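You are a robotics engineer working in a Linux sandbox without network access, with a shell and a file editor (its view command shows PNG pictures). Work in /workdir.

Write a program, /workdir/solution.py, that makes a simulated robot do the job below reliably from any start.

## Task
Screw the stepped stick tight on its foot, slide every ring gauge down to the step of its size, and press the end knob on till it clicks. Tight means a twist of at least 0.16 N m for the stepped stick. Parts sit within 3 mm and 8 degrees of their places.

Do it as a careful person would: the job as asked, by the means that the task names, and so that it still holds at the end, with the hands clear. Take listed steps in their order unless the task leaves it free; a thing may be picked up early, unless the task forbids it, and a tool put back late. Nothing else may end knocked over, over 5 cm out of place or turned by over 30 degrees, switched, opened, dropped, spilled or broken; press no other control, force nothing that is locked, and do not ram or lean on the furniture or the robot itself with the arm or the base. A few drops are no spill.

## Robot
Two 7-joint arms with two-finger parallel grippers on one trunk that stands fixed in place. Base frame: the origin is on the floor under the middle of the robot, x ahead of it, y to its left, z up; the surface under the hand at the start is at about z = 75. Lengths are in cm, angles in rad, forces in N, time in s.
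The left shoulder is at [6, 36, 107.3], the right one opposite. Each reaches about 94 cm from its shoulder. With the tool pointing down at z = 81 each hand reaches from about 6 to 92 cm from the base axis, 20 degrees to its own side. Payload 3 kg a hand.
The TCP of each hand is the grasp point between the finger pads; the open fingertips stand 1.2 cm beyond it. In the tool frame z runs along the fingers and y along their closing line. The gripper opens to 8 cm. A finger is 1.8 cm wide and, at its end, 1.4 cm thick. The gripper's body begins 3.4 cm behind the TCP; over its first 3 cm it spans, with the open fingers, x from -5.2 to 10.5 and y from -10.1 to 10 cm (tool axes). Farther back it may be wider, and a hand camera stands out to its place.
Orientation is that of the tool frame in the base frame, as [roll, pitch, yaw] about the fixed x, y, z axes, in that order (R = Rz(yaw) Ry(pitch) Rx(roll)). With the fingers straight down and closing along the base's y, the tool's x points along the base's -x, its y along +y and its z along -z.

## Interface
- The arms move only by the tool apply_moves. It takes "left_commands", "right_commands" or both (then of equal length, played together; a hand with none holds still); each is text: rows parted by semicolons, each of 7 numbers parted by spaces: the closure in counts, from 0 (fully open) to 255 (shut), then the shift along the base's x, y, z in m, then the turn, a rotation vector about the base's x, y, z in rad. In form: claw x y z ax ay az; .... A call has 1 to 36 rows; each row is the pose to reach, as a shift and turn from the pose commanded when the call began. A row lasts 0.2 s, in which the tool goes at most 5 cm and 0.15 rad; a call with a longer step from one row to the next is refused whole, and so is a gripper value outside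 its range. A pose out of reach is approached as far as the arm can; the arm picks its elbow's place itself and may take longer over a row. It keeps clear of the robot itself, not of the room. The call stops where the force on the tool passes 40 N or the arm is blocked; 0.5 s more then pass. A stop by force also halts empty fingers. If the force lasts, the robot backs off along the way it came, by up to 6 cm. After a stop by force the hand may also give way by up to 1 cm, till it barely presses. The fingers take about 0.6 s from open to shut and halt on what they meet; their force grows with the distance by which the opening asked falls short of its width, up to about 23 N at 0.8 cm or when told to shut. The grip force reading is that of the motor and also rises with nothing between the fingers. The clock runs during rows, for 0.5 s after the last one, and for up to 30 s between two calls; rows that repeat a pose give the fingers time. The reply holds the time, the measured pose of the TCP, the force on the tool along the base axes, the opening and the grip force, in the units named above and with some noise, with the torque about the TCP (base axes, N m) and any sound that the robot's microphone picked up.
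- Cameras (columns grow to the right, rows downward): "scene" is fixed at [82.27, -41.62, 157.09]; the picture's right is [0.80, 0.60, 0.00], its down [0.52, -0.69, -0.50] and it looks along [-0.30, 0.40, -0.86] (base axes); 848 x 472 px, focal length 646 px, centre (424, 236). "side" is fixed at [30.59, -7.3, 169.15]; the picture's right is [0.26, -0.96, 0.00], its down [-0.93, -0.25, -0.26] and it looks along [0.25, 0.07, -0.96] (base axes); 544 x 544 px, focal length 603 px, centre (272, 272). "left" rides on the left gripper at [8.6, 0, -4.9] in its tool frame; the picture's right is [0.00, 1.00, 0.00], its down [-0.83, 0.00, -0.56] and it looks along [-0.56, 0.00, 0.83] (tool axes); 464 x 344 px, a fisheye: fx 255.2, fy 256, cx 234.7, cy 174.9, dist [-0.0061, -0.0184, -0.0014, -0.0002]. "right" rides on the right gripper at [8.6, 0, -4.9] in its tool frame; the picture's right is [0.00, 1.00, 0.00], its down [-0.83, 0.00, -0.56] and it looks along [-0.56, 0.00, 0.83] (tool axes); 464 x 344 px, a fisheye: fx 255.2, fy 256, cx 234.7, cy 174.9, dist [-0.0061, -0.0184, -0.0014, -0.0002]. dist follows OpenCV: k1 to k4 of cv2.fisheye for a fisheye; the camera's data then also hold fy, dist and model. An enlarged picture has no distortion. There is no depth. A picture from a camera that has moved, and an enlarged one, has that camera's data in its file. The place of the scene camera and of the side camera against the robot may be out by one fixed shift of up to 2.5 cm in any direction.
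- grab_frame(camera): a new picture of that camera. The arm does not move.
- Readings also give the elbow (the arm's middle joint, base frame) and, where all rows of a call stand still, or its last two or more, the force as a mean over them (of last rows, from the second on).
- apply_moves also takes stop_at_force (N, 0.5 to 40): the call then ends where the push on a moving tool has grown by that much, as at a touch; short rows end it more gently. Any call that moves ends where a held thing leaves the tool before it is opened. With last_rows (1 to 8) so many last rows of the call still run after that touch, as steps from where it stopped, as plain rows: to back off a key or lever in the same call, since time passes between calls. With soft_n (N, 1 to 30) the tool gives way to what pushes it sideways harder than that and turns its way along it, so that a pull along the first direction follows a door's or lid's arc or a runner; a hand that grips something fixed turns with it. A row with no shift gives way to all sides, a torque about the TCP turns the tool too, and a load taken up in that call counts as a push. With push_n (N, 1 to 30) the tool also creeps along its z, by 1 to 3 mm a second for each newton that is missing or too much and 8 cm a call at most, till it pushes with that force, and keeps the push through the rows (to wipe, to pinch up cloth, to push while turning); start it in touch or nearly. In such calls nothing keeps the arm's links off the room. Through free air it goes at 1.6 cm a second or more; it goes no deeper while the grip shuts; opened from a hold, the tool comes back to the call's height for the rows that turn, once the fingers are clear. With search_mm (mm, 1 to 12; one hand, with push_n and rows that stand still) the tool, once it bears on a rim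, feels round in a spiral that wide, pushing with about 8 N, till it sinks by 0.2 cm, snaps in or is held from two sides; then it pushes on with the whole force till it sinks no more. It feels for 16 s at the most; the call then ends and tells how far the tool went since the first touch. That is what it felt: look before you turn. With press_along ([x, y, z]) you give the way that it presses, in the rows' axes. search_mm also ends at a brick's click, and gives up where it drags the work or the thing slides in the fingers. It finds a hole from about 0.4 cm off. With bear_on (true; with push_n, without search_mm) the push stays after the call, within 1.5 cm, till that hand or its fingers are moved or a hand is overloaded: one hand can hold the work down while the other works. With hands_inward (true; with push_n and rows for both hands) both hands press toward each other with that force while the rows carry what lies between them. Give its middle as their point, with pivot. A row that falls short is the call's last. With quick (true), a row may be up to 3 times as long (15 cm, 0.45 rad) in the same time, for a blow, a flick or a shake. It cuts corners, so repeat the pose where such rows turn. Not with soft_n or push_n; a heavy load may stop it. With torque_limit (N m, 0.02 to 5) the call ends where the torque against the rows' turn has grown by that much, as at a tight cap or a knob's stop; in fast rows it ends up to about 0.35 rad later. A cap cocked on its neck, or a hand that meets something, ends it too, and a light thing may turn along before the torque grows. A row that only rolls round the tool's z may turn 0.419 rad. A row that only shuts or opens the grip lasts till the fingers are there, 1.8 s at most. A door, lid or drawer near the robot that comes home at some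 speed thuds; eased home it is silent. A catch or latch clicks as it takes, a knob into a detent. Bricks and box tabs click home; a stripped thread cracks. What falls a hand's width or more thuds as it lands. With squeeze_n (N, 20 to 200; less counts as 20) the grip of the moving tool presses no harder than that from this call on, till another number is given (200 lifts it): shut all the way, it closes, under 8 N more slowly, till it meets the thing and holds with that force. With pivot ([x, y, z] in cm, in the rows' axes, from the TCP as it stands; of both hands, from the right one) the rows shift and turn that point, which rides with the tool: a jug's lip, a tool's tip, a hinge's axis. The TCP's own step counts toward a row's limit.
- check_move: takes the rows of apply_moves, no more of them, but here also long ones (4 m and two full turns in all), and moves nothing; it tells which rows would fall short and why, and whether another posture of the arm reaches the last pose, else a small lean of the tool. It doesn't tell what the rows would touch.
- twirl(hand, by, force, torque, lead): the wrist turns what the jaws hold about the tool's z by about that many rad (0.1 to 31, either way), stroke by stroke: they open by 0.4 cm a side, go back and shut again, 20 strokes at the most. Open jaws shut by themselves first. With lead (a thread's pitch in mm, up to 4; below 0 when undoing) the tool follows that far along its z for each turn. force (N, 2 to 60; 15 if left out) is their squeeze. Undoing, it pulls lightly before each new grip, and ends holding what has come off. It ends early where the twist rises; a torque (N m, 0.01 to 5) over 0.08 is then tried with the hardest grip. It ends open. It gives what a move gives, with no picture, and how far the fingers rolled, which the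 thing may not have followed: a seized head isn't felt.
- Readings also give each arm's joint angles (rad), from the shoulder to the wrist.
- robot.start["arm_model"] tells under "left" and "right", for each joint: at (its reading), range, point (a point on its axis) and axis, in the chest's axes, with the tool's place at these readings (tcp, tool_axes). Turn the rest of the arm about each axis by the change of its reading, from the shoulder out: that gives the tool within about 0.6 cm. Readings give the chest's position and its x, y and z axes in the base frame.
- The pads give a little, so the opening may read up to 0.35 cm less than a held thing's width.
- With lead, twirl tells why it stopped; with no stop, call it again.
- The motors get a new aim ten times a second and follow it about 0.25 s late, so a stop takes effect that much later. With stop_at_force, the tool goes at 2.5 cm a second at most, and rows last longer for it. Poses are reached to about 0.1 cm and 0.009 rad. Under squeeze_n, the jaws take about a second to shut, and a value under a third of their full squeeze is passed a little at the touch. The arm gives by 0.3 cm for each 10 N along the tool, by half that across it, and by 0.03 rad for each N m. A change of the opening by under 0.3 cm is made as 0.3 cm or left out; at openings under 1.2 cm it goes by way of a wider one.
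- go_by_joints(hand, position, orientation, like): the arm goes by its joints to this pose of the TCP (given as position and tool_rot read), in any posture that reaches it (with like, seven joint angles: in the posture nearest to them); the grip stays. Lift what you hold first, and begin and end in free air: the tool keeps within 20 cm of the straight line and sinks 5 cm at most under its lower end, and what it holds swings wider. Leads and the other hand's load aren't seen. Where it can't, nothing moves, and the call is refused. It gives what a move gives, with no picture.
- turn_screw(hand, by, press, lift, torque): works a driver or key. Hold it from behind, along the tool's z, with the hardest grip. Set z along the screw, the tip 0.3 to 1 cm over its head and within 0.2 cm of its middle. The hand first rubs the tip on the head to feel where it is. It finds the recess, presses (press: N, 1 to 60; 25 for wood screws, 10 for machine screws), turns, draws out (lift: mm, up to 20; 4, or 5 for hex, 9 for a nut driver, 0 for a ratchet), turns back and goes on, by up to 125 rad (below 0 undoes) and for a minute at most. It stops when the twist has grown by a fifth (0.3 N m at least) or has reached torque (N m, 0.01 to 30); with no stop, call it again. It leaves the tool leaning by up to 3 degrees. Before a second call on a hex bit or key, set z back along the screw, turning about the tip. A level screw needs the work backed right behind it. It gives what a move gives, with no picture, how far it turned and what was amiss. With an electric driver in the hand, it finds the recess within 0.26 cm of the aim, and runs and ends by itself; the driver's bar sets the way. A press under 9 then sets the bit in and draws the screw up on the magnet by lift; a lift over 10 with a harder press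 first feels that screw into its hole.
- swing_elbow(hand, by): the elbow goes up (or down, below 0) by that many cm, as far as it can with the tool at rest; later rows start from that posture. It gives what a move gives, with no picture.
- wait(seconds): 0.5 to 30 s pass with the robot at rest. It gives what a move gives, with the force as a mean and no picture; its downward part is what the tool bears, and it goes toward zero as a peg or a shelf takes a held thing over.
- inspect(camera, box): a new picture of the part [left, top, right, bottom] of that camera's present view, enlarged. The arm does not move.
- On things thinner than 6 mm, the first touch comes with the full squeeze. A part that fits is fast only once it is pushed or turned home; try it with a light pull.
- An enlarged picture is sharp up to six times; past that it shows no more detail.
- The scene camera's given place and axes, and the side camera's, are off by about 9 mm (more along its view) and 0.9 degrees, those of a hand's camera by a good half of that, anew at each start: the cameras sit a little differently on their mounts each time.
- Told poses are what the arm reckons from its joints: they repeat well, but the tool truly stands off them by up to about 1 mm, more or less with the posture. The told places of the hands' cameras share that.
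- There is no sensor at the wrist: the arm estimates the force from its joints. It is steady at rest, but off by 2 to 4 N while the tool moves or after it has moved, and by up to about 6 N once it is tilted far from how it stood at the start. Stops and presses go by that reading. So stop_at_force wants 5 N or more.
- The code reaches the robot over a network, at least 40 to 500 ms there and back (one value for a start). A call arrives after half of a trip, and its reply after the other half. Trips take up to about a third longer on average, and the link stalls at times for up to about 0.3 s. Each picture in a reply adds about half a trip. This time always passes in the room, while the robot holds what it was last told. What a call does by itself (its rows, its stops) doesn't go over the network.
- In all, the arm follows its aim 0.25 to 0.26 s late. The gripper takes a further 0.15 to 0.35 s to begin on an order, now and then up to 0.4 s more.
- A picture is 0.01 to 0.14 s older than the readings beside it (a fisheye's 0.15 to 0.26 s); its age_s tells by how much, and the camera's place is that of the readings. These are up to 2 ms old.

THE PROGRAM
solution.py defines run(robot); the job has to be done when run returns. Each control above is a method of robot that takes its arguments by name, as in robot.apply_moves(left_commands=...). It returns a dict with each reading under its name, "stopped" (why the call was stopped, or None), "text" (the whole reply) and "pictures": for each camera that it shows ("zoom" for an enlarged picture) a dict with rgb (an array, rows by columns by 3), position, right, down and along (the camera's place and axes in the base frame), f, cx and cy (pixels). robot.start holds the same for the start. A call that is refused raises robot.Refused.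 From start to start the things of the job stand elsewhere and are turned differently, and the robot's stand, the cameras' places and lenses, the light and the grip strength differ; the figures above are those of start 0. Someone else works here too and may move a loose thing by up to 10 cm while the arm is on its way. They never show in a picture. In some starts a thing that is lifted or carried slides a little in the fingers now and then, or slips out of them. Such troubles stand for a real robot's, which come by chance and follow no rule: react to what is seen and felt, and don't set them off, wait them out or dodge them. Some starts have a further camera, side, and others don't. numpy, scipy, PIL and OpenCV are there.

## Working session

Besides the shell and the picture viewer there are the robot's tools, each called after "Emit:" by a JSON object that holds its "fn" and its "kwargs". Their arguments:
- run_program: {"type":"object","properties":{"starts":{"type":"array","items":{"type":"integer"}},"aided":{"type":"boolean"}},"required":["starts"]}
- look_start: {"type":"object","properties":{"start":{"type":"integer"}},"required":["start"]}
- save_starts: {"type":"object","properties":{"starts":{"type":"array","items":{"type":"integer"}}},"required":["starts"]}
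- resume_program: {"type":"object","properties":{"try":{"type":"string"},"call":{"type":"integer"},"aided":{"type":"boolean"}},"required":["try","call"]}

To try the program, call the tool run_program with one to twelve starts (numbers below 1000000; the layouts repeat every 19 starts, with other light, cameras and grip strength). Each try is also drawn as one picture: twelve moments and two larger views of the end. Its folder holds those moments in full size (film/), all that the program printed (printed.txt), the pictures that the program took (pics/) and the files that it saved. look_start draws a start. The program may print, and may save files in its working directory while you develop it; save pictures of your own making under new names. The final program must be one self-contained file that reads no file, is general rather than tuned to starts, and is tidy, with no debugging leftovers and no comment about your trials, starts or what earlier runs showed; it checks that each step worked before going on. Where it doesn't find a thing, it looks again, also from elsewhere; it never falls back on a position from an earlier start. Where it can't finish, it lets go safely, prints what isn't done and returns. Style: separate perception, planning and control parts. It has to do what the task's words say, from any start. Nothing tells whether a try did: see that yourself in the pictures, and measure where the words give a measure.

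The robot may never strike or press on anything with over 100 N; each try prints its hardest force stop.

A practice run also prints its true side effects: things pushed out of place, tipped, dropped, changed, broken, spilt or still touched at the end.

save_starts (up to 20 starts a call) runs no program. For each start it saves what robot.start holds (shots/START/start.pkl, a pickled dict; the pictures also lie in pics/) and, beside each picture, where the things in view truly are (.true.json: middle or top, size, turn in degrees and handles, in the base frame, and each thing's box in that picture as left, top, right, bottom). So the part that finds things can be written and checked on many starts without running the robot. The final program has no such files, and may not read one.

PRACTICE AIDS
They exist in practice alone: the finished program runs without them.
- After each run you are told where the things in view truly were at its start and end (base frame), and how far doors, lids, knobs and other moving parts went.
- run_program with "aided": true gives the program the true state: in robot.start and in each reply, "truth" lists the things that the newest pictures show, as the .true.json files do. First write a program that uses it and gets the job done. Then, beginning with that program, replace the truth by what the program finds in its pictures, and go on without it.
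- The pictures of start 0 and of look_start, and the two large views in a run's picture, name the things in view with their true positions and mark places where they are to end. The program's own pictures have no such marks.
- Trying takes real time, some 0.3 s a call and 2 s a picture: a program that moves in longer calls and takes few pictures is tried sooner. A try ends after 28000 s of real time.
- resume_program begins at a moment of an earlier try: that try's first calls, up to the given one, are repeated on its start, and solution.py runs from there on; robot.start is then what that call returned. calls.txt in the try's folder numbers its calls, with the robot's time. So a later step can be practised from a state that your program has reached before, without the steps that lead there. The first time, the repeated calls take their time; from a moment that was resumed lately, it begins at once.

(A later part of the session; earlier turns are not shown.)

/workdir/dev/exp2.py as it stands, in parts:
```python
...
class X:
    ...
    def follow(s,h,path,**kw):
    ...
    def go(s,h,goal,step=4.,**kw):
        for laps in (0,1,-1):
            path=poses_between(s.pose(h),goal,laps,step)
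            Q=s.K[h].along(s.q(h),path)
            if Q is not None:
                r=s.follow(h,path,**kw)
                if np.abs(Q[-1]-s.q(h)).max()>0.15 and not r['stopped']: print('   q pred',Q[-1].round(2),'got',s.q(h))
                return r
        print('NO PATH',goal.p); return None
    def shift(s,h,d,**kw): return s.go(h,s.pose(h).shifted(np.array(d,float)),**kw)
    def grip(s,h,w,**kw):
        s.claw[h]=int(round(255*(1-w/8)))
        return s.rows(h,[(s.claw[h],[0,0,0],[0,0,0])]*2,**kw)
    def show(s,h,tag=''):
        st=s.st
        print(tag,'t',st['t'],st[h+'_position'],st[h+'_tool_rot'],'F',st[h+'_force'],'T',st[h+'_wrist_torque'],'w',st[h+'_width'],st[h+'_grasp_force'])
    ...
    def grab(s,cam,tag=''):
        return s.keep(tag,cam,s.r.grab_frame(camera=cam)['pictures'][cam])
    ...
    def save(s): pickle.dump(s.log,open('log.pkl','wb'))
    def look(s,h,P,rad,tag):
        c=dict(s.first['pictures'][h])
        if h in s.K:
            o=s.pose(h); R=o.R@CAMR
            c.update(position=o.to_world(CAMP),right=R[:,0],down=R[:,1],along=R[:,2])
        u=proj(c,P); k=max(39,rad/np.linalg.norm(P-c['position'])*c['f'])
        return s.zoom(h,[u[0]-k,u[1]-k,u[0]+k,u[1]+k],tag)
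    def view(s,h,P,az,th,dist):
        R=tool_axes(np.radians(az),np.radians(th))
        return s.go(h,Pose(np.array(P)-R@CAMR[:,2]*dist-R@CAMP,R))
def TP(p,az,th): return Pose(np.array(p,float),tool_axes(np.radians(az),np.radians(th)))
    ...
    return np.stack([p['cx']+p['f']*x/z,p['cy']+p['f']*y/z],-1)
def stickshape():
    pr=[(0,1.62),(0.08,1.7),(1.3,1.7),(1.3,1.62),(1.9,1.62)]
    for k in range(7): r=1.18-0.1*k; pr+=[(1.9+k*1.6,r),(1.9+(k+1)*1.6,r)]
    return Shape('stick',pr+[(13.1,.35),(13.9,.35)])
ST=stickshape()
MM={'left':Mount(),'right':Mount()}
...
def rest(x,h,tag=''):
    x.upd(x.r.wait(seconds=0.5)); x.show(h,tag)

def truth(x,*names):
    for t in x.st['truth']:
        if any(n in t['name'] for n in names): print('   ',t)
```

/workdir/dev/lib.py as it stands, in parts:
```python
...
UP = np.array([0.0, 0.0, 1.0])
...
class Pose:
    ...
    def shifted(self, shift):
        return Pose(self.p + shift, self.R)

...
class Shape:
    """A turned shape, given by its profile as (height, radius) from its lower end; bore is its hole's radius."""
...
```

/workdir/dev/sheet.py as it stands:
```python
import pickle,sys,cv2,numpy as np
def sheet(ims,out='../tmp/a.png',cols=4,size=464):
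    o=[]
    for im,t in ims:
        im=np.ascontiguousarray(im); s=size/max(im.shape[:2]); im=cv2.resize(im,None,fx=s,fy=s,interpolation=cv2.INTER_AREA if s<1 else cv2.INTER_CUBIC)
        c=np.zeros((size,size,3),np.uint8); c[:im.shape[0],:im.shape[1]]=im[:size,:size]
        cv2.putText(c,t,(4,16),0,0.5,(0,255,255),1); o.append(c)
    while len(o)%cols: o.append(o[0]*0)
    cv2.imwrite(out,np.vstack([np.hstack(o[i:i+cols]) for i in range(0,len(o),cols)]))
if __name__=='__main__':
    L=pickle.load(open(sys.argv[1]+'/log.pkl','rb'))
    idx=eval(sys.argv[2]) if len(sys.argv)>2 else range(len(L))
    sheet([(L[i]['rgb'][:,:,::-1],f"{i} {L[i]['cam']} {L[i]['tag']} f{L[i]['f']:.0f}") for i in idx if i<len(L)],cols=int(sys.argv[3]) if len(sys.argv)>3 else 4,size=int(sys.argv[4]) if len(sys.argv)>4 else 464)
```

View /workdir/tmp/a.png

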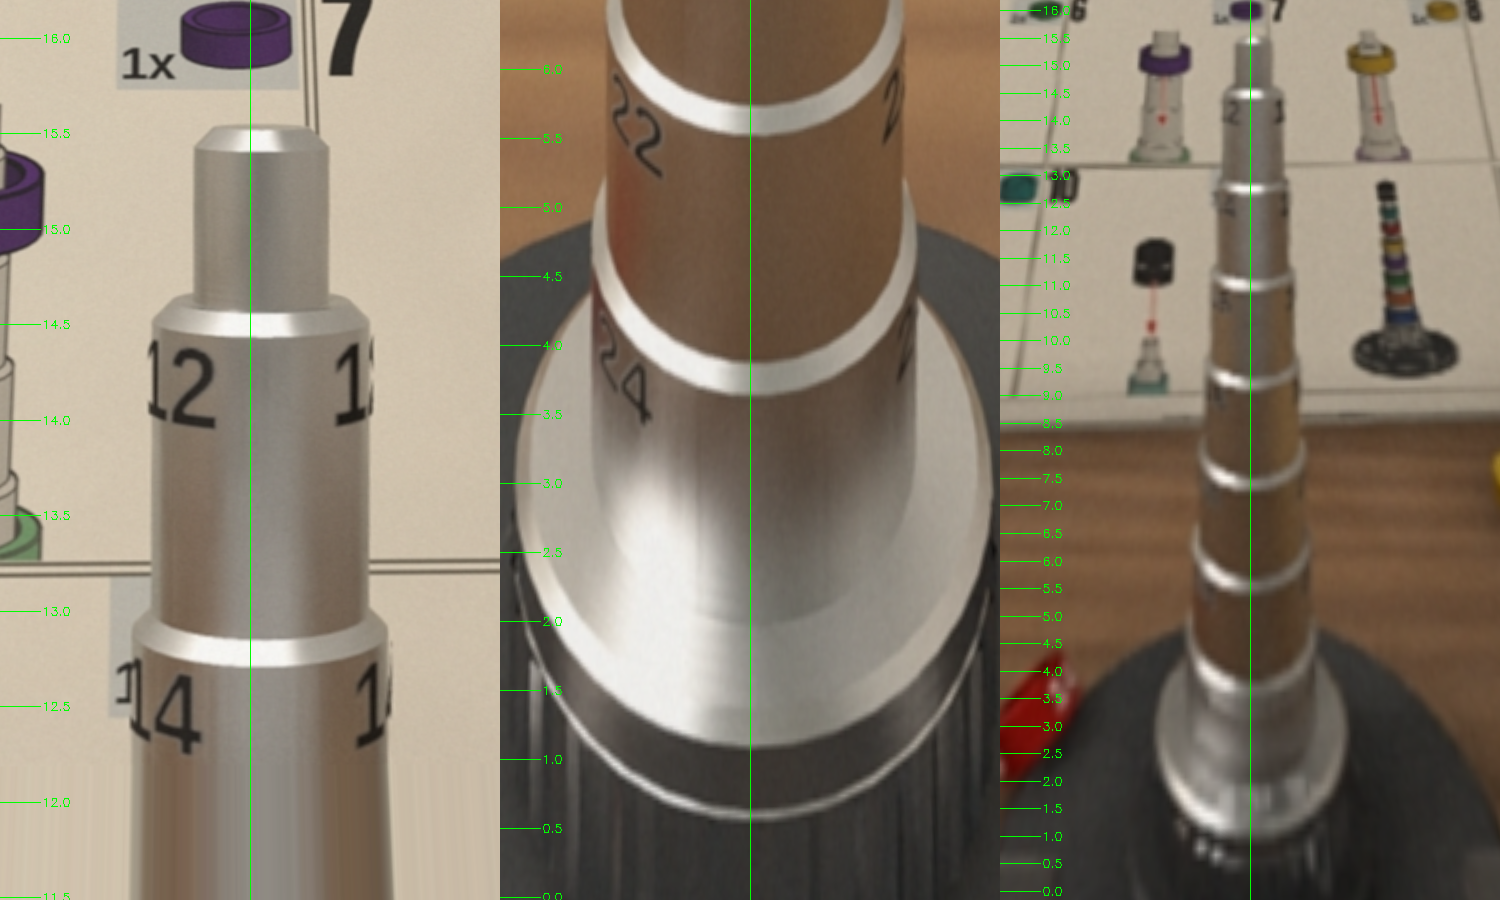

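```bash
cd /workdir/dev; python3 - <<'EOF'
s=open('exp2.py').read()
a=s.index('def stickshape'); b=s.index('ST=stickshape')
s=s[:a]+'''def stickshape():
    pr=[(0,1.62),(0.08,1.7),(1.72,1.7),(1.8,1.62),(1.8,1.165)]
    for k in range(7): r=1.165-0.1*k; pr+=[(3.3+k*1.6,r),(3.4+k*1.6,r-0.1)]
    return Shape('stick',pr+[(13.0,.35),(13.8,.35),(13.9,.25)])
'''+s[b:]
open('exp2.py','w').write(s)
EOF
cat > e7.py <<'EOF'
def run(robot):
    x=X(robot); h='left'; F=np.array([65.53,-3.55,75]); B=F+UP*1.6
    try:
        x.grip(h,4); x.shift(h,[0,0,5],step=2)
        x.go(h,TP(B+UP*16,30,37))
        x.go(h,TP(B+UP*5.8,30,37),step=1); rest(x,h,'pre'); x.grab(h,'pre'); x.look('scene',B+UP*8,10,'pre')
        x.grip(h,0); 
        for k in range(5): rest(x,h,'held')
        x.grab(h,'held'); truth(x,'stepped')
        for k in range(1,9):
            x.go(h,TP(B+UP*5.8,30-4*k,37)); rest(x,h,'turn%d'%(4*k)); x.grab(h,'t'); truth(x,'stepped')
        x.grip(h,4); 
        for k in range(3): rest(x,h,'open')
        x.grab(h,'t'); truth(x,'stepped')
        x.go(h,TP(B+UP*5.8,30,37)); x.grip(h,0)
        x.follow(h,[TP(B+UP*5.8,30-k,37) for k in range(1,30)],torque_limit=0.2); x.show(h,'lim'); x.grab(h,'t'); truth(x,'stepped')
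        x.grip(h,4); x.shift(h,[0,0,11],step=2); rest(x,h,'out')
    finally: x.save()
EOF
cat lib.py exp2.py e7.py > ../solution.py
```

```text
(no output)
```

Emit:
{"fn": "resume_program", "kwargs": {"try": "012_start0", "call": 51, "aided": true}}

```text
start 0: the program ran to its end; ended at 235 s after 50 calls; force stops 0; side effects: none; picture: runs/013_start0/film.png
truly, at the start (base frame, cm): blue ring gauge middle [50.5, -13.8, 75.4], turned -95.0 degrees; orange ring gauge middle [49.8, 3.5, 75.4], turned -21.0 degrees; green ring gauge middle [73.9, -21.5, 75.4], turned -85.0 degrees; purple ring gauge middle [59.6, 3.8, 75.4], turned -52.0 degrees; yellow ring gauge middle [74.7, -12.7, 75.4], turned 111.0 degrees; red ring gauge middle [67.7, 1.1, 76.0], turned -16.0 degrees; teal ring gauge middle [57.2, -5.3, 75.4], turned 13.0 degrees; stepped stick middle [67.3, 21.9, 76.6], turned 115.0 degrees; end knob middle [72.0, 8.5, 75.9], turned 79.0 degrees; stick board middle [60.7, 15.8, 76.0], turned -90.0 degrees; crucible middle [64.6, 33.3, 76.8], turned -80.0 degrees; gauge board middle [63.5, -20.5, 75.8], turned -90.0 degrees; gauge leaflet middle [87.9, -4.7, 88.3], turned -89.0 degrees; crucible carriage middle [55.0, 33.0, 75.9], turned -93.0 degrees; plaster flask middle [64.5, 42.0, 78.3], turned -90.0 degrees; flask chock middle [64.5, 42.0, 76.2], turned -90.0 degrees
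truly, at the end (base frame, cm): blue ring gauge middle [50.5, -13.8, 75.4], turned -95.0 degrees; orange ring gauge middle [49.8, 3.5, 75.4], turned -21.0 degrees; green ring gauge middle [73.9, -21.5, 75.4], turned -85.0 degrees; purple ring gauge middle [59.6, 3.8, 75.4], turned -52.0 degrees; yellow ring gauge middle [74.7, -12.7, 75.4], turned 111.0 degrees; red ring gauge middle [67.7, 1.1, 76.0], turned -16.0 degrees; teal ring gauge middle [57.2, -5.3, 75.4], turned 13.0 degrees; stepped stick middle [65.5, -3.5, 83.6], turned -29.0 degrees; end knob middle [72.0, 8.5, 75.9], turned 79.0 degrees; gauge leaflet middle [87.9, -4.7, 88.3], turned -89.0 degrees; gauge board middle [63.5, -20.5, 75.8], turned -90.0 degrees; stick board middle [60.7, 15.8, 76.0], turned -90.0 degrees; crucible middle [64.6, 33.3, 76.8], turned -80.0 degrees; crucible carriage middle [55.0, 33.0, 75.9], turned -93.0 degrees
.2, 2.9, 1.4] T [0.14, 0.06, 0.4] w 2.09 22.6
    {'name': 'stepped stick', 'centre': [65.5, -3.5, 83.6], 'size': [3.4, 3.4, 13.9], 'yaw': -25.0, 'tilt': 0, 'foot_top_z': [76.6, 90.5]}
turn16 t 209.2 [65.51, -3.55, 82.37] [-3.135, -0.644, 0.243] F [-3.3, 3.6, 0.5] T [0.16, 0.03, 0.39] w 2.09 22.6
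    {'name': 'stepped stick', 'centre': [65.5, -3.5, 83.6], 'size': [3.4, 3.4, 13.9], 'yaw': -27.0, 'tilt': 0, 'foot_top_z': [76.6, 90.5]}
turn20 t 211.7 [65.49, -3.54, 82.37] [3.14, -0.646, 0.171] F [-2.8, 4.6, 0.6] T [0.24, 0.22, 0.32] w 2.09 22.8
    {'name': 'stepped stick', 'centre': [65.5, -3.5, 83.6], 'size': [3.4, 3.4, 13.9], 'yaw': -29.0, 'tilt': 0, 'foot_top_z': [76.6, 90.5]}
turn24 t 214.2 [65.52, -3.53, 82.38] [3.14, -0.647, 0.101] F [-2.2, 4.4, 1.0] T [0.22, 0.28, 0.28] w 2.09 22.9
    {'name': 'stepped stick', 'centre': [65.5, -3.5, 83.6], 'size': [3.4, 3.4, 13.9], 'yaw': -29.0, 'tilt': 0, 'foot_top_z': [76.6, 90.5]}
turn28 t 216.7 [65.52, -3.54, 82.4] [-3.134, -0.644, 0.035] F [-3.1, 4.9, 0.8] T [0.3, 0.08, 0.32] w 2.09 22.9
    {'name': 'stepped stick', 'centre': [65.5, -3.5, 83.6], 'size': [3.4, 3.4, 13.9], 'yaw': -29.0, 'tilt': 0, 'foot_top_z': [76.6, 90.5]}
turn32 t 219.2 [65.55, -3.53, 82.42] [3.141, -0.649, -0.038] F [-3.4, 4.5, -1.0] T [0.11, 0.16, 0.22] w 2.09 22.8
    {'name': 'stepped stick', 'centre': [65.5, -3.5, 83.6], 'size': [3.4, 3.4, 13.9], 'yaw': -29.0, 'tilt': 0, 'foot_top_z': [76.6, 90.5]}
open t 222.5 [65.53, -3.52, 82.43] [3.14, -0.649, -0.038] F [0.4, -0.4, 0.6] T [0.06, 0.09, 0.15] w 3.99 0.1
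open t 223.7 [65.54, -3.52, 82.43] [3.14, -0.649, -0.038] F [0.4, -0.4, 0.6] T [0.07, 0.09, 0.16] w 3.99 0.0
open t 224.8 [65.53, -3.52, 82.44] [3.14, -0.649, -0.038] F [0.4, -0.5, 0.6] T [0.07, 0.08, 0.16] w 3.99 0.0
    {'name': 'stepped stick', 'centre': [65.5, -3.5, 83.6], 'size': [3.4, 3.4, 13.9], 'yaw': -29.0, 'tilt': 0, 'foot_top_z': [76.6, 90.5]}
STOP stopped in row 3 (left hand): the torque grew by the amount asked; the commanded pose is now the measured one
  TXT ['stopped in row 3 (left hand): the torque grew by the amount asked; the commanded pose is now the measured one']
lim t 230.2 [65.52, -3.54, 82.49] [-3.136, -0.648, 0.508] F [-0.8, 0.7, 2.9] T [0.25, 0.14, -0.07] w 2.09 23.2
    {'name': 'stepped stick', 'centre': [65.5, -3.5, 83.6], 'size': [3.4, 3.4, 13.9], 'yaw': -29.0, 'tilt': 0, 'foot_top_z': [76.6, 90.5]}
out t 234.9 [65.53, -3.52, 93.48] [-3.136, -0.648, 0.508] F [0.3, -0.5, 2.2] T [0.28, 0.06, 0.22] w 3.99 0.0
```

```bash
cd /workdir/dev; python3 sheet.py ../runs/013_start0 "[0,1,2,6,10,12]" 3 464; cat ../runs/013_start0/calls.txt | cut -c1-110 | tail -4
```

```text
98 230.3 s grab_frame
99 231.7 s apply_moves
100 233.8 s apply_moves
101 234.9 s wait
```

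View /workdir/tmp/a.png

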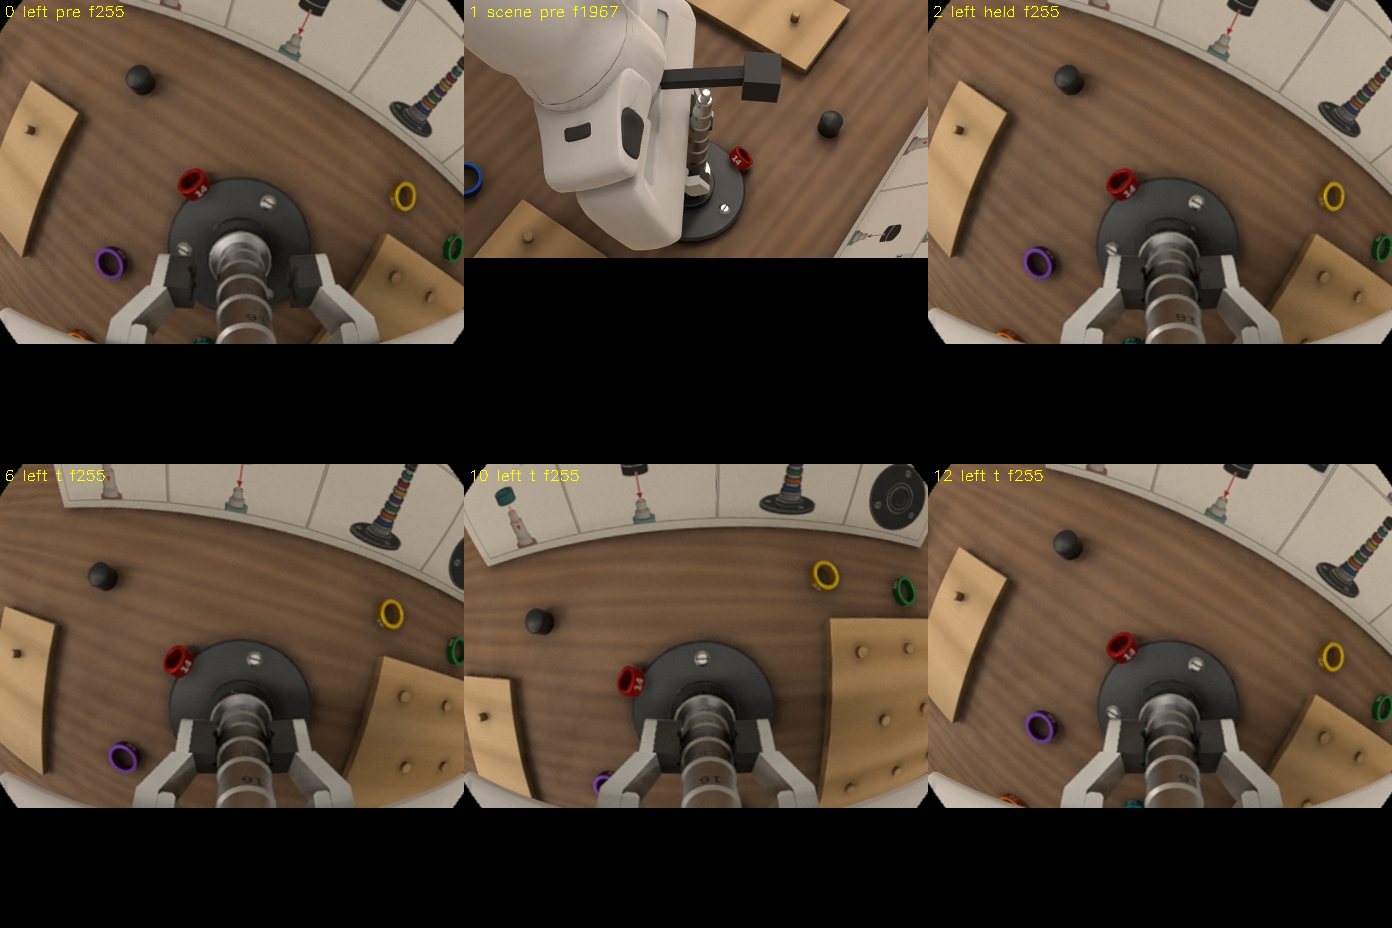

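```bash
cd /workdir/dev; head -c 2500 ../runs/013_start0/printed.txt | cut -c1-150 | grep -v name; cat > e8.py <<'EOF'
def run(robot):
    x=X(robot); FF={'left':np.array([65.53,-3.55,75]),'right':np.array([65.48,-3.42,75])}
    off={'left':np.array([0.03,-0.05,0]),'right':np.array([-0.02,0.08,0])}
    park={'left':TP([42,30,100],0,30),'right':TP([42,-33,100],0,30)}
    try:
        x.go('left',TP([60,-3,98],0,37))
        last='left'
        for name,k,xy,h,az,th in (('blue',0,(50.5,-13.8),'left',0,37),('orange',1,(49.8,3.5),'left',0,37),('green',2,(73.9,-21.5),'right',0,33),('purple',3,(59.6,3.8),'left',30,33),('yellow',4,(74.7,-12.7),'right',-20,33),('teal',6,(57.2,-5.3),'left',60,15)):
            if h!=last:
                x.go(last,park[last]); last=h
                if h=='right': x.go(h,park[h])
            od=3.0-0.2*k; P=np.array([*xy,75.45])+off[h]; F=FF[h]; B=F+UP*1.6
            t=np.radians(th); low=0.6*np.sin(t)+0.9*np.cos(t)+0.3
            g=TP([P[0],P[1],75.1+low],az,th); dz=g.p[2]-75
            x.grip(h,od+1.0); x.go(h,g.shifted(UP*18)); x.go(h,g.shifted(UP*3)); rest(x,h,name+' above'); x.look(h,P,2.2,name+' above')
            x.go(h,g,step=0.5,stop_at_force=6); rest(x,h,'down'); x.look(h,P,2.2,'down')
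            x.grip(h,0); x.shift(h,[0,0,3],step=1); rest(x,h,'lift'); x.look(h,P+UP*3,2.2,'lift'); truth(x,name)
            x.go(h,g.shifted(UP*18)); top=TP(B+UP*(14.3+dz),az,th if k>2 else 37 if k<2 else 33)
            x.go(h,top.shifted(UP*1.5)); x.go(h,top,step=1); rest(x,h,'over'); x.look(h,B+UP*14,2.2,'over'); truth(x,name)
            seat=1.8+1.6*k; end=max(seat+0.1,3.3)
            x.go(h,top.shifted(UP*(end-14.3)),step=0.5,stop_at_force=8); rest(x,h,'seat %.2f'%(B[2]+end+dz)); x.look(h,B+UP*end,2.5,'seat'); truth(x,name)
            x.grip(h,od+1.0); x.go(h,top.shifted(UP*2),step=2); x.grab(h); truth(x,name)
            x.view(h,B+UP*7,az,75,14); rest(x,h); x.look(h,B+UP*7.5,7.5,'check'); x.go(h,top.shifted(UP*4))
        P=np.array([72.0,8.5,76.0])+off[h]
        x.grip(h,3.5); g=TP([P[0],P[1],76.9],20,0); x.go(h,g.shifted(UP*19)); x.go(h,g.shifted(UP*3)); rest(x,h); x.look(h,P,2.2,'knob above')
        x.go(h,g,step=0.5,stop_at_force=6); x.grip(h,0); x.shift(h,[0,0,3],step=1); rest(x,h,'lift'); x.look(h,P+UP*3,2.2,'lift'); truth(x,'knob')
        x.go(h,g.shifted(UP*19)); top=TP(B+UP*(14.2+1.9),20,0); x.go(h,top.shifted(UP*2)); x.go(h,top,step=1); rest(x,h,'over'); x.look(h,B+UP*14,2.2,'over'); truth(x,'knob')
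        x.go(h,top.shifted(-UP*1.6),step=0.1,stop_at_force=8); rest(x,h,'touch'); x.look(h,B+UP*14,2.2,'touch'); truth(x,'knob')
        for k in range(5):
            x.shift(h,[0,0,-0.25]); rest(x,h,'press'); x.look(h,B+UP*14,2.2,'press'); truth(x,'knob')
            if x.st[h+'_force'][2]>30: break
        x.grip(h,3.5); x.shift(h,[0,0,5]); x.view(h,B+UP*7,20,75,14); rest(x,h); x.look(h,B+UP*7.5,7.5,'check'); x.look(h,B+UP*14,2.2,'end'); truth(x,'knob')
    finally: x.save()
EOF
cat lib.py exp2.py e8.py > ../solution.py
```

```text
pre t 191.4 [65.57, -3.52, 82.37] [3.14, -0.651, 0.525] F [0.2, 0.3, 2.2] T [0.22, 0.0, 0.19] w 4.0 0.1
held t 194.6 [65.56, -3.49, 82.36] [3.14, -0.651, 0.524] F [-0.2, 1.8, 2.0] T [0.2, 0.15, 0.27] w 2.1 23.1
held t 195.7 [65.56, -3.49, 82.36] [3.14, -0.651, 0.524] F [-0.3, 1.8, 2.0] T [0.19, 0.15, 0.27] w 2.1 22.8
held t 196.9 [65.56, -3.49, 82.36] [3.14, -0.651, 0.524] F [-0.2, 1.9, 2.0] T [0.2, 0.15, 0.27] w 2.1 23.4
held t 198.1 [65.56, -3.49, 82.36] [3.14, -0.651, 0.524] F [-0.2, 1.9, 2.0] T [0.19, 0.15, 0.27] w 2.1 23.0
held t 199.2 [65.56, -3.49, 82.36] [3.14, -0.651, 0.524] F [-0.2, 1.8, 2.0] T [0.19, 0.15, 0.26] w 2.1 22.8
turn4 t 201.7 [65.54, -3.51, 82.36] [3.138, -0.644, 0.456] F [0.0, 3.3, 2.0] T [0.04, 0.11, 0.35] w 2.09 22.8
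turn8 t 204.2 [65.52, -3.53, 82.37] [3.14, -0.644, 0.386] F [0.1, 2.3, 1.7] T [0.12, 0.17, 0.41] w 2.09 23.3
turn12 t 206.7 [65.5, -3.54, 82.36] [3.142, -0.644, 0.318] F [0.2, 2.9, 1.4] T [0.14, 0.06, 0.4] w 2.09 22.6
turn16 t 209.2 [65.51, -3.55, 82.37] [-3.135, -0.644, 0.243] F [-3.3, 3.6, 0.5] T [0.16, 0.03, 0.39] w 2.09 22.6
turn20 t 211.7 [65.49, -3.54, 82.37] [3.14, -0.646, 0.171] F [-2.8, 4.6, 0.6] T [0.24, 0.22, 0.32] w 2.09 22.8
turn24 t 214.2 [65.52, -3.53, 82.38] [3.14, -0.647, 0.101] F [-2.2, 4.4, 1.0] T [0.22, 0.28, 0.28] w 2.09 22.9
turn28 t 216.7 [65.52, -3.54, 82.4] [-3.134, -0.644, 0.035] F [-3.1, 4.9, 0.8] T [0.3, 0.08, 0.32] w 2.09 22.9
```

Emit:
{"fn": "resume_program", "kwargs": {"try": "013_start0", "call": 101, "aided": true}}

```text
start 0: the program crashed; ended at 337 s after 75 calls; force stops 1, the hardest at 40 N; side effects: gauge green is still touched; picture: runs/014_start0/film.png
truly, at the start (base frame, cm): blue ring gauge middle [50.5, -13.8, 75.4], turned -95.0 degrees; orange ring gauge middle [49.8, 3.5, 75.4], turned -21.0 degrees; green ring gauge middle [73.9, -21.5, 75.4], turned -85.0 degrees; purple ring gauge middle [59.6, 3.8, 75.4], turned -52.0 degrees; yellow ring gauge middle [74.7, -12.7, 75.4], turned 111.0 degrees; red ring gauge middle [67.7, 1.1, 76.0], turned -16.0 degrees; teal ring gauge middle [57.2, -5.3, 75.4], turned 13.0 degrees; stepped stick middle [67.3, 21.9, 76.6], turned 115.0 degrees; end knob middle [72.0, 8.5, 75.9], turned 79.0 degrees; stick board middle [60.7, 15.8, 76.0], turned -90.0 degrees; crucible middle [64.6, 33.3, 76.8], turned -80.0 degrees; gauge board middle [63.5, -20.5, 75.8], turned -90.0 degrees; gauge leaflet middle [87.9, -4.7, 88.3], turned -89.0 degrees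; crucible carriage middle [55.0, 33.0, 75.9], turned -93.0 degrees; plaster flask middle [64.5, 42.0, 78.3], turned -90.0 degrees; flask chock middle [64.5, 42.0, 76.2], turned -90.0 degrees
truly, at the end (base frame, cm): blue ring gauge middle [65.5, -3.5, 78.9], turned -96.0 degrees; orange ring gauge middle [65.5, -3.5, 80.4], turned -20.0 degrees; green ring gauge middle [71.9, -16.6, 93.2], turned -84.0 degrees; purple ring gauge middle [59.6, 3.8, 75.4], turned -52.0 degrees; yellow ring gauge middle [74.7, -12.7, 75.4], turned 111.0 degrees; red ring gauge middle [67.7, 1.1, 76.0], turned -16.0 degrees; teal ring gauge middle [57.2, -5.3, 75.4], turned 13.0 degrees; stepped stick middle [65.5, -3.5, 83.6], turned -29.0 degrees; end knob middle [72.0, 8.5, 75.9], turned 79.0 degrees; gauge board middle [63.5, -20.5, 75.8], turned -90.0 degrees; gauge leaflet middle [87.9, -4.7, 88.3], turned -89.0 degrees; stick board middle [60.7, 15.8, 76.0], turned -90.0 degrees; crucible middle [64.6, 33.3, 76.8], turned -80.0 degrees; crucible carriage middle [55.0, 33.0, 75.9], turned -93.0 degrees
  {'name': 'green ring gauge', 'centre': [74.0, -21.5, 78.4], 'size': [2.6, 2.6, 0.9], 'yaw': -84.0, 'tilt': 0, 'foot_top_z': [77.9, 78.8]}
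STOP stopped in row 3 (right hand): the force on the tool passed its limit at 40 N (the readings are from after the stop); the commanded pose is now the measured one
  TXT ['right hand out of reach, approached as far as the arm can: row 2 (row 2: the arm would meet the other arm; short by 2.7 cm and 0.0 rad)', 'stops so far: 1, the hardest at 40 N', 'stopped in row 3 (right hand): the force on the tool passed its limit at 40 N (the readings are from after the stop); the commanded pose is now the measured one']
  TXT ['right hand out of reach, approached as far as the arm can: row 2 (row 2: the arm would meet the other arm; short by 0.4 cm and 0.0 rad)', 'stops so far: 1, the hardest at 40 N']
   q pred [ 0.68  0.45 -0.22  2.01 -0.78  0.25 -1.92] got [ 0.278  0.419 -0.026  2.028 -0.55   0.187 -2.365]
  TXT ['stops so far: 1, the hardest at 40 N']
over t 336.0 [71.75, -16.6, 94.35] [-3.112, -0.547, -0.016] F [5.0, -4.8, -0.4] T [0.41, 0.36, 0.22] w 2.46 22.7
    {'name': 'green ring gauge', 'centre': [71.9, -16.6, 93.3], 'size': [2.6, 2.6, 0.9], 'yaw': -84.0, 'tilt': 2, 'foot_top_z': [92.8, 93.8]}
  TXT ['right hand out of reach, approached as far as the arm can: row 1 (row 1: the arm would meet the other arm; short by 0.4 cm and 0.0 rad)', 'stops so far: 1, the hardest at 40 N']
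Traceback (most recent call last):
  File "solution.py", line 630, in run
    x.go(h,top.shifted(UP*(end-14.3)),step=0.5,stop_at_force=8); rest(x,h,'seat %.2f'%(B[2]+end+dz)); x.look(h,B+UP*end,2.5,'seat'); truth(x,name)
    ~~~~^^^^^^^^^^^^^^^^^^^^^^^^^^^^^^^^^^^^^^^^^^^^^^^^^^^^^^^
  File "solution.py", line 556, in go
    r=s.follow(h,path,**kw)
  File "solution.py", line 548, in follow
    r=s.rows(h,rows+rows[-1:],**kw)
  File "solution.py", line 539, in rows
    return s.upd(s.r.apply_moves(**{h+'_commands':txt},**kw))
                 ~~~~~~~~~~~~~~~^^^^^^^^^^^^^^^^^^^^^^^^^^^^
Refused: row 1 steps farther than a row can; nothing moved
```

```bash
cd /workdir/dev; cat ../runs/014_start0/printed.txt | grep -v TXT | sed -e "s/'size.*'tilt'/tilt/" -e 's/ T \[[^]]*\]//' | cut -c1-140
```

```text
blue above t 242.8 [50.49, -13.81, 79.51] [3.138, -0.651, -0.005] F [1.1, -0.3, 1.1] w 3.99 0.0
down t 246.5 [50.6, -13.9, 76.53] [3.142, -0.639, 0.003] F [1.0, -1.0, 3.8] w 3.98 0.1
lift t 250.9 [50.57, -13.89, 79.48] [3.142, -0.639, 0.003] F [0.5, -1.7, 1.6] w 2.86 23.1
    {'name': 'blue ring gauge', 'centre': [50.5, -13.9, 78.4], tilt: 0, 'foot_top_z': [78.0, 78.9]}
over t 257.3 [65.54, -3.56, 92.38] [-3.136, -0.641, -0.005] F [0.0, -0.6, 2.3] w 2.86 23.7
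    {'name': 'blue ring gauge', 'centre': [65.4, -3.5, 91.3], tilt: 0, 'foot_top_z': [90.8, 91.8]}
seat 81.38 t 264.3 [65.56, -3.55, 81.35] [3.14, -0.647, 0.0] F [2.4, 1.3, 2.7] w 2.86 22.7
    {'name': 'blue ring gauge', 'centre': [65.5, -3.5, 80.3], tilt: 2, 'foot_top_z': [79.8, 80.8]}
    {'name': 'blue ring gauge', 'centre': [65.5, -3.5, 78.9], tilt: 0, 'foot_top_z': [78.4, 79.3]}
 t 271.6 [58.96, -3.58, 84.72] [3.141, -1.304, 0.0] F [0.4, -0.7, 3.6] w 3.96 0.1
orange above t 279.7 [49.83, 3.47, 79.5] [3.142, -0.649, 0.001] F [0.8, 0.3, 1.2] w 3.96 0.0
down t 283.4 [49.87, 3.46, 76.52] [3.142, -0.649, 0.003] F [0.6, 0.1, 4.3] w 3.93 0.1
lift t 287.8 [49.82, 3.46, 79.45] [-3.141, -0.641, -0.004] F [0.9, -0.2, 0.7] w 2.65 23.0
    {'name': 'orange ring gauge', 'centre': [49.8, 3.5, 78.4], tilt: 0, 'foot_top_z': [77.9, 78.8]}
over t 294.1 [65.46, -3.63, 92.47] [-3.14, -0.644, -0.004] F [0.1, -0.5, 2.1] w 2.63 23.3
    {'name': 'orange ring gauge', 'centre': [65.4, -3.6, 91.4], tilt: 0, 'foot_top_z': [90.9, 91.8]}
seat 81.58 t 300.8 [65.53, -3.58, 81.56] [-3.14, -0.644, 0.006] F [1.0, -0.6, 2.1] w 2.63 23.0
    {'name': 'orange ring gauge', 'centre': [65.5, -3.5, 80.5], tilt: 0, 'foot_top_z': [80.0, 80.9]}
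    {'name': 'orange ring gauge', 'centre': [65.5, -3.5, 80.4], tilt: 1, 'foot_top_z': [79.9, 80.9]}
 t 308.1 [58.93, -3.44, 84.62] [3.138, -1.309, 0.005] F [0.0, -1.5, 3.7] w 3.84 0.0
NO PATH [ 42.  30. 100.]
NO PATH [ 42. -33. 100.]
green above t 322.5 [73.92, -21.36, 79.54] [3.14, -0.578, 0.0] F [-2.1, 1.1, -1.8] w 3.57 0.0
down t 326.2 [73.81, -21.4, 76.54] [-3.141, -0.579, 0.0] F [-2.0, 0.6, 2.1] w 3.56 0.0
lift t 330.6 [73.82, -21.42, 79.42] [-3.141, -0.579, 0.0] F [-1.9, 1.8, -0.4] w 2.46 22.8
    {'name': 'green ring gauge', 'centre': [74.0, -21.5, 78.4], tilt: 0, 'foot_top_z': [77.9, 78.8]}
STOP stopped in row 3 (right hand): the force on the tool passed its limit at 40 N (the readings are from after the stop); the commanded pos
   q pred [ 0.68  0.45 -0.22  2.01 -0.78  0.25 -1.92] got [ 0.278  0.419 -0.026  2.028 -0.55   0.187 -2.365]
over t 336.0 [71.75, -16.6, 94.35] [-3.112, -0.547, -0.016] F [5.0, -4.8, -0.4] w 2.46 22.7
    {'name': 'green ring gauge', 'centre': [71.9, -16.6, 93.3], tilt: 2, 'foot_top_z': [92.8, 93.8]}
Traceback (most recent call last):
  File "solution.py", line 630, in run
    x.go(h,top.shifted(UP*(end-14.3)),step=0.5,stop_at_force=8); rest(x,h,'seat %.2f'%(B[2]+end+dz)); x.look(h,B+UP*end,2.5,'seat'); truth(x
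    ~~~~^^^^^^^^^^^^^^^^^^^^^^^^^^^^^^^^^^^^^^^^^^^^^^^^^^^^^^^
  File "solution.py", line 556, in go
    r=s.follow(h,path,**kw)
  File "solution.py", line 548, in follow
    r=s.rows(h,rows+rows[-1:],**kw)
  File "solution.py", line 539, in rows
    return s.upd(s.r.apply_moves(**{h+'_commands':txt},**kw))
                 ~~~~~~~~~~~~~~~^^^^^^^^^^^^^^^^^^^^^^^^^^^^
Refused: row 1 steps farther than a row can; nothing moved
```

```bash
cd /workdir/dev; python3 sheet.py ../runs/014_start0 "range(15)" 5 320; grep -n "" ../runs/014_start0/calls.txt | sed -n '150,166p'
```

```text
150:150 302.3 s apply_moves
151:151 304.6 s apply_moves
152:152 304.7 s grab_frame
153:153 306.9 s apply_moves
154:154 308.1 s wait
155:155 308.2 s inspect
156:156 310.4 s apply_moves
157:157 312.1 s apply_moves
158:158 318.0 s apply_moves
159:159 319.7 s apply_moves
160:160 321.4 s apply_moves
161:161 322.5 s wait
162:162 322.7 s inspect
163:163 325.1 s apply_moves
164:164 326.2 s wait
165:165 326.4 s inspect
166:166 328.0 s apply_moves
```

View /workdir/tmp/a.png

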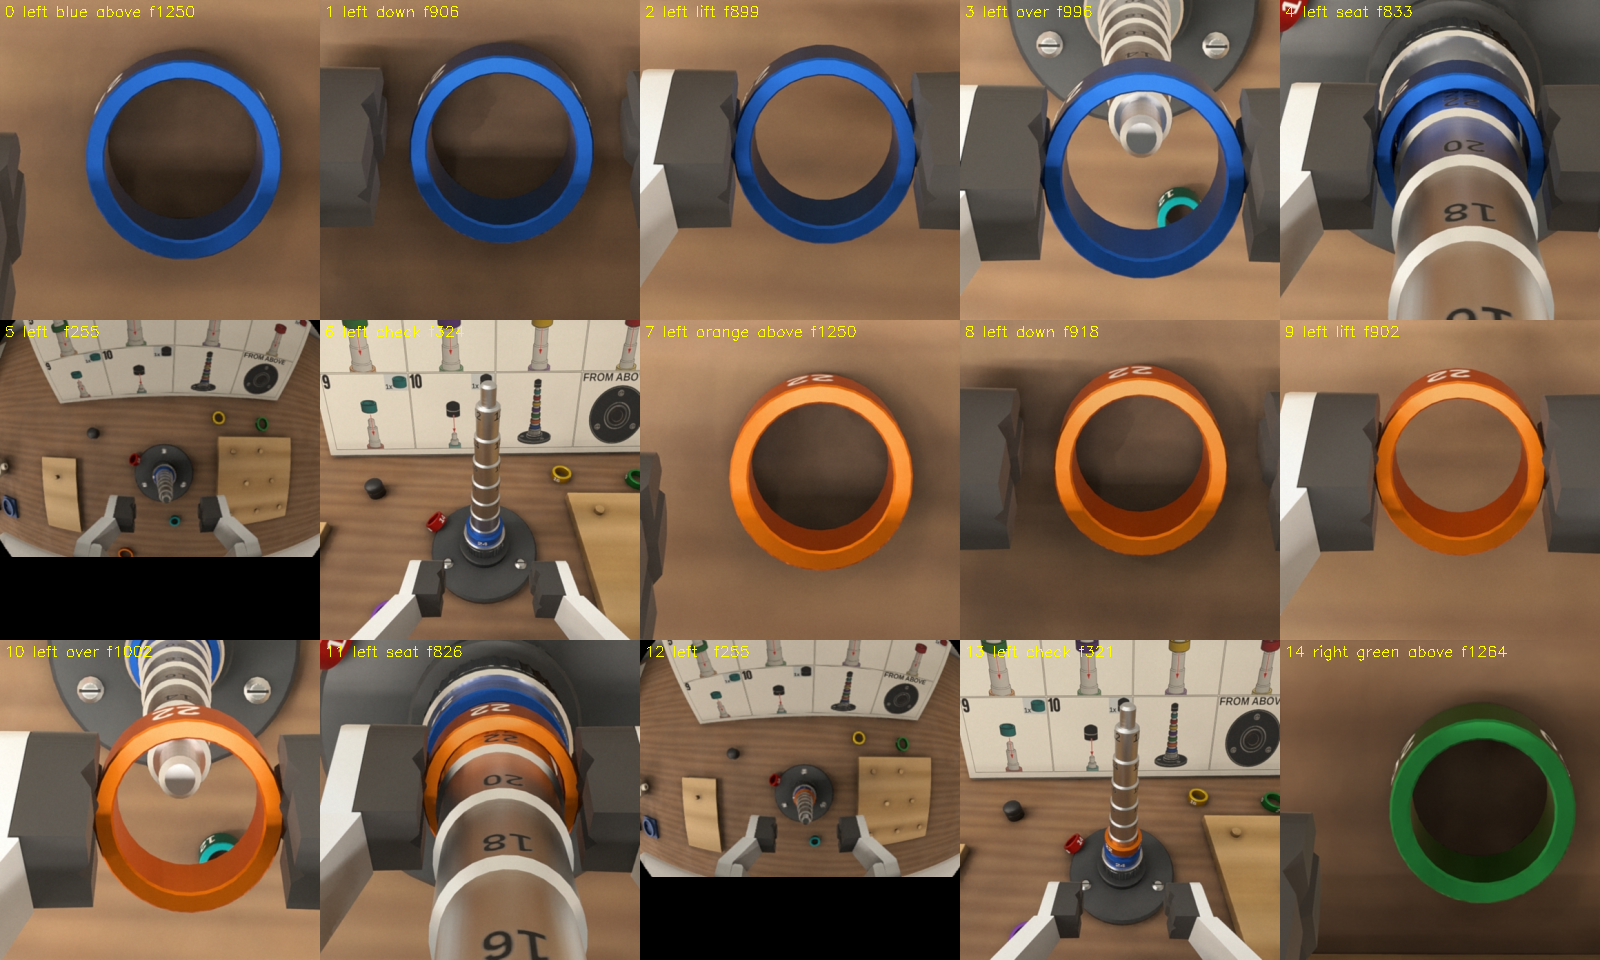

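```bash
cd /workdir/dev; cat > e9.py <<'EOF'
def run(robot):
    x=X(robot); h='left'; F=np.array([65.53,-3.55,75]); B=F+UP*1.6; off=np.array([0.03,-0.05,0])
    try:
        x.go('left',TP([60,-3,98],0,37))
        for name,k,xy,az,th,err in (('orange',1,(49.8,3.5),0,37,(0.15,0.1,0)),('purple',3,(59.6,3.8),30,33,None),('teal',6,(57.2,-5.3),60,0,(0.1,-0.1,0))):
            od=3.0-0.2*k; P=np.array([*xy,75.45])+off
            t=np.radians(th); low=0.6*np.sin(t)+0.9*np.cos(t)+0.3
            g=TP([P[0],P[1],75.1+low],az,th); dz=g.p[2]-75
            x.grip(h,od+1.0); x.go(h,g.shifted(UP*18)); x.go(h,g.shifted(UP*3)); 
            x.go(h,g,step=0.5,stop_at_force=6); rest(x,h,'down')
            x.grip(h,0); x.shift(h,[0,0,3],step=1); rest(x,h,'lift'); x.look(h,P+UP*3,2.2,'lift'); truth(x,name)
            x.go(h,g.shifted(UP*18)); top=TP(B+UP*(14.3+dz)+(err or 0),az,th)
            x.go(h,top.shifted(UP*1.5)); x.go(h,top,step=1); rest(x,h,'over'); x.look(h,B+UP*14,2.2,'over'); truth(x,name)
            seat=1.8+1.6*k; end=max(seat+0.1,3.3) if err else 12.0
            x.go(h,top.shifted(UP*(end-14.3)),step=0.5,stop_at_force=8); rest(x,h,'seat %.2f'%(B[2]+end+dz)); x.look(h,B+UP*end,2.5,'seat'); truth(x,name)
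            x.grip(h,od+1.0); x.go(h,top.shifted(UP*4),step=2); x.grab(h); truth(x,name)
        P=np.array([72.0,8.5,76.0])+off
        x.grip(h,3.5); g=TP([P[0],P[1],76.9],20,0); x.go(h,g.shifted(UP*19)); x.go(h,g.shifted(UP*3)); rest(x,h); x.look(h,P,2.2,'knob above')
        x.go(h,g,step=0.5,stop_at_force=6); x.grip(h,0); x.shift(h,[0,0,3],step=1); rest(x,h,'lift'); x.look(h,P+UP*3,2.2,'lift'); truth(x,'knob')
        x.go(h,g.shifted(UP*19)); top=TP(B+UP*(14.2+1.9),20,0); x.go(h,top.shifted(UP*2)); x.go(h,top,step=1); rest(x,h,'over'); x.look(h,B+UP*14,2.2,'over'); truth(x,'knob')
        x.go(h,top.shifted(-UP*1.6),step=0.1,stop_at_force=8); rest(x,h,'touch'); x.look(h,B+UP*14,2.2,'touch'); truth(x,'knob')
        for k in range(5):
            x.shift(h,[0,0,-0.25]); rest(x,h,'press'); x.look(h,B+UP*14,2.2,'press'); truth(x,'knob')
            if x.st[h+'_force'][2]>30: break
        x.grip(h,3.5); x.shift(h,[0,0,5]); x.view(h,B+UP*7,20,75,14); rest(x,h); x.look(h,B+UP*7.5,7.5,'check'); x.look(h,B+UP*14,2.2,'end'); truth(x,'knob')
    finally: x.save()
EOF
sed -i "s/print('NO PATH',goal.p); return None/raise RuntimeError('NO PATH %s'%goal.p)/" exp2.py
cat lib.py exp2.py e9.py > ../solution.py
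```

```text
(no output)
```

Emit:
{"fn": "resume_program", "kwargs": {"try": "013_start0", "call": 101, "aided": true}}

```text
start 0: the program ran to its end; ended at 364 s after 100 calls; force stops 0; side effects: none; picture: runs/015_start0/film.png
truly, at the start (base frame, cm): blue ring gauge middle [50.5, -13.8, 75.4], turned -95.0 degrees; orange ring gauge middle [49.8, 3.5, 75.4], turned -21.0 degrees; green ring gauge middle [73.9, -21.5, 75.4], turned -85.0 degrees; purple ring gauge middle [59.6, 3.8, 75.4], turned -52.0 degrees; yellow ring gauge middle [74.7, -12.7, 75.4], turned 111.0 degrees; red ring gauge middle [67.7, 1.1, 76.0], turned -16.0 degrees; teal ring gauge middle [57.2, -5.3, 75.4], turned 13.0 degrees; stepped stick middle [67.3, 21.9, 76.6], turned 115.0 degrees; end knob middle [72.0, 8.5, 75.9], turned 79.0 degrees; stick board middle [60.7, 15.8, 76.0], turned -90.0 degrees; crucible middle [64.6, 33.3, 76.8], turned -80.0 degrees; gauge board middle [63.5, -20.5, 75.8], turned -90.0 degrees; gauge leaflet middle [87.9, -4.7, 88.3], turned -89.0 degrees; crucible carriage middle [55.0, 33.0, 75.9], turned -93.0 degrees; plaster flask middle [64.5, 42.0, 78.3], turned -90.0 degrees; flask chock middle [64.5, 42.0, 76.2], turned -90.0 degrees
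truly, at the end (base frame, cm): blue ring gauge middle [50.5, -13.8, 75.4], turned -95.0 degrees; orange ring gauge middle [65.5, -3.5, 80.4], turned -17.0 degrees; green ring gauge middle [73.9, -21.5, 75.4], turned -85.0 degrees; purple ring gauge middle [65.5, -3.5, 83.5], turned -52.0 degrees; yellow ring gauge middle [74.7, -12.7, 75.4], turned 111.0 degrees; red ring gauge middle [67.7, 1.1, 76.0], turned -16.0 degrees; teal ring gauge middle [65.5, -3.5, 88.4], turned 18.0 degrees; stepped stick middle [65.5, -3.5, 83.6], turned -29.0 degrees; end knob middle [65.5, -3.5, 90.6], turned 80.0 degrees; gauge board middle [63.5, -20.5, 75.8], turned -90.0 degrees; stick board middle [60.7, 15.8, 76.0], turned -90.0 degrees; gauge leaflet middle [87.9, -4.7, 88.3], turned -89.0 degrees; crucible carriage middle [55.0, 33.0, 75.9], turned -93.0 degrees; crucible middle [64.6, 33.3, 76.8], turned -80.0 degrees
2, 8.43, 79.85] [3.141, -0.003, 0.354] F [-0.6, 0.5, -0.1] T [0.07, -0.25, 0.08] w 1.76 23.5
    {'name': 'end knob', 'centre': [72.1, 8.5, 78.9], 'size': [1.9, 1.9, 1.9], 'yaw': 80.0, 'tilt': 0, 'foot_top_z': [78.0, 79.9]}
over t 337.4 [65.49, -3.53, 92.74] [-3.14, 0.0, 0.347] F [0.0, 0.2, 0.5] T [0.06, 0.01, 0.29] w 1.76 22.1
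    {'name': 'end knob', 'centre': [65.5, -3.5, 91.8], 'size': [1.9, 1.9, 1.9], 'yaw': 79.0, 'tilt': 0, 'foot_top_z': [90.8, 92.8]}
STOP stopped in row 17 (left hand): the force on the tool changed by as much as was asked; the commanded pose now lies on the row's line, as far along as the tool got
  TXT ["stopped in row 17 (left hand): the force on the tool changed by as much as was asked; the commanded pose now lies on the row's line, as far along as the tool got"]
touch t 343.1 [65.5, -3.56, 91.62] [-3.14, 0.0, 0.356] F [0.3, 1.3, 1.1] T [-0.02, -0.1, 0.22] w 1.76 23.0
    {'name': 'end knob', 'centre': [65.5, -3.5, 90.7], 'size': [1.9, 1.9, 1.9], 'yaw': 80.0, 'tilt': 0, 'foot_top_z': [89.7, 91.6]}
press t 345.6 [65.5, -3.58, 91.6] [3.142, 0.0, 0.356] F [-1.1, 2.2, 5.8] T [0.0, -0.04, 0.31] w 1.76 22.5
    {'name': 'end knob', 'centre': [65.5, -3.5, 90.7], 'size': [1.9, 1.9, 1.9], 'yaw': 80.0, 'tilt': 0, 'foot_top_z': [89.7, 91.6]}
press t 348.1 [65.52, -3.58, 91.59] [3.142, 0.0, 0.356] F [-3.5, 2.7, 9.3] T [0.01, -0.01, 0.31] w 1.76 23.3
    {'name': 'end knob', 'centre': [65.6, -3.5, 90.7], 'size': [1.9, 1.9, 1.9], 'yaw': 80.0, 'tilt': 0, 'foot_top_z': [89.7, 91.6]}
  TXT ['heard: snap']
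press t 350.6 [65.45, -3.58, 91.47] [3.142, 0.0, 0.356] F [-5.1, 4.6, 11.9] T [-0.02, 0.1, 0.2] w 1.76 23.3
    {'name': 'end knob', 'centre': [65.5, -3.5, 90.6], 'size': [1.9, 1.9, 1.9], 'yaw': 80.0, 'tilt': 0, 'foot_top_z': [89.6, 91.5]}
press t 353.1 [65.46, -3.57, 91.43] [3.14, -0.002, 0.354] F [-6.5, 4.5, 16.2] T [0.0, 0.08, 0.17] w 1.76 22.9
    {'name': 'end knob', 'centre': [65.5, -3.5, 90.6], 'size': [1.9, 1.9, 1.9], 'yaw': 80.0, 'tilt': 0, 'foot_top_z': [89.6, 91.5]}
press t 355.6 [65.53, -3.53, 91.27] [3.14, -0.004, 0.356] F [-5.1, 5.6, 17.2] T [-0.1, 0.0, 0.0] w 1.78 23.1
    {'name': 'end knob', 'centre': [65.5, -3.5, 90.6], 'size': [1.9, 1.9, 1.9], 'yaw': 81.0, 'tilt': 0, 'foot_top_z': [89.6, 91.5]}
 t 363.1 [59.29, -5.82, 84.67] [3.14, -1.304, 0.351] F [0.2, -0.4, 3.2] T [0.28, 0.26, 0.44] w 3.49 0.1
    {'name': 'end knob', 'centre': [65.5, -3.5, 90.6], 'size': [1.9, 1.9, 1.9], 'yaw': 80.0, 'tilt': 0, 'foot_top_z': [89.6, 91.5]}
```

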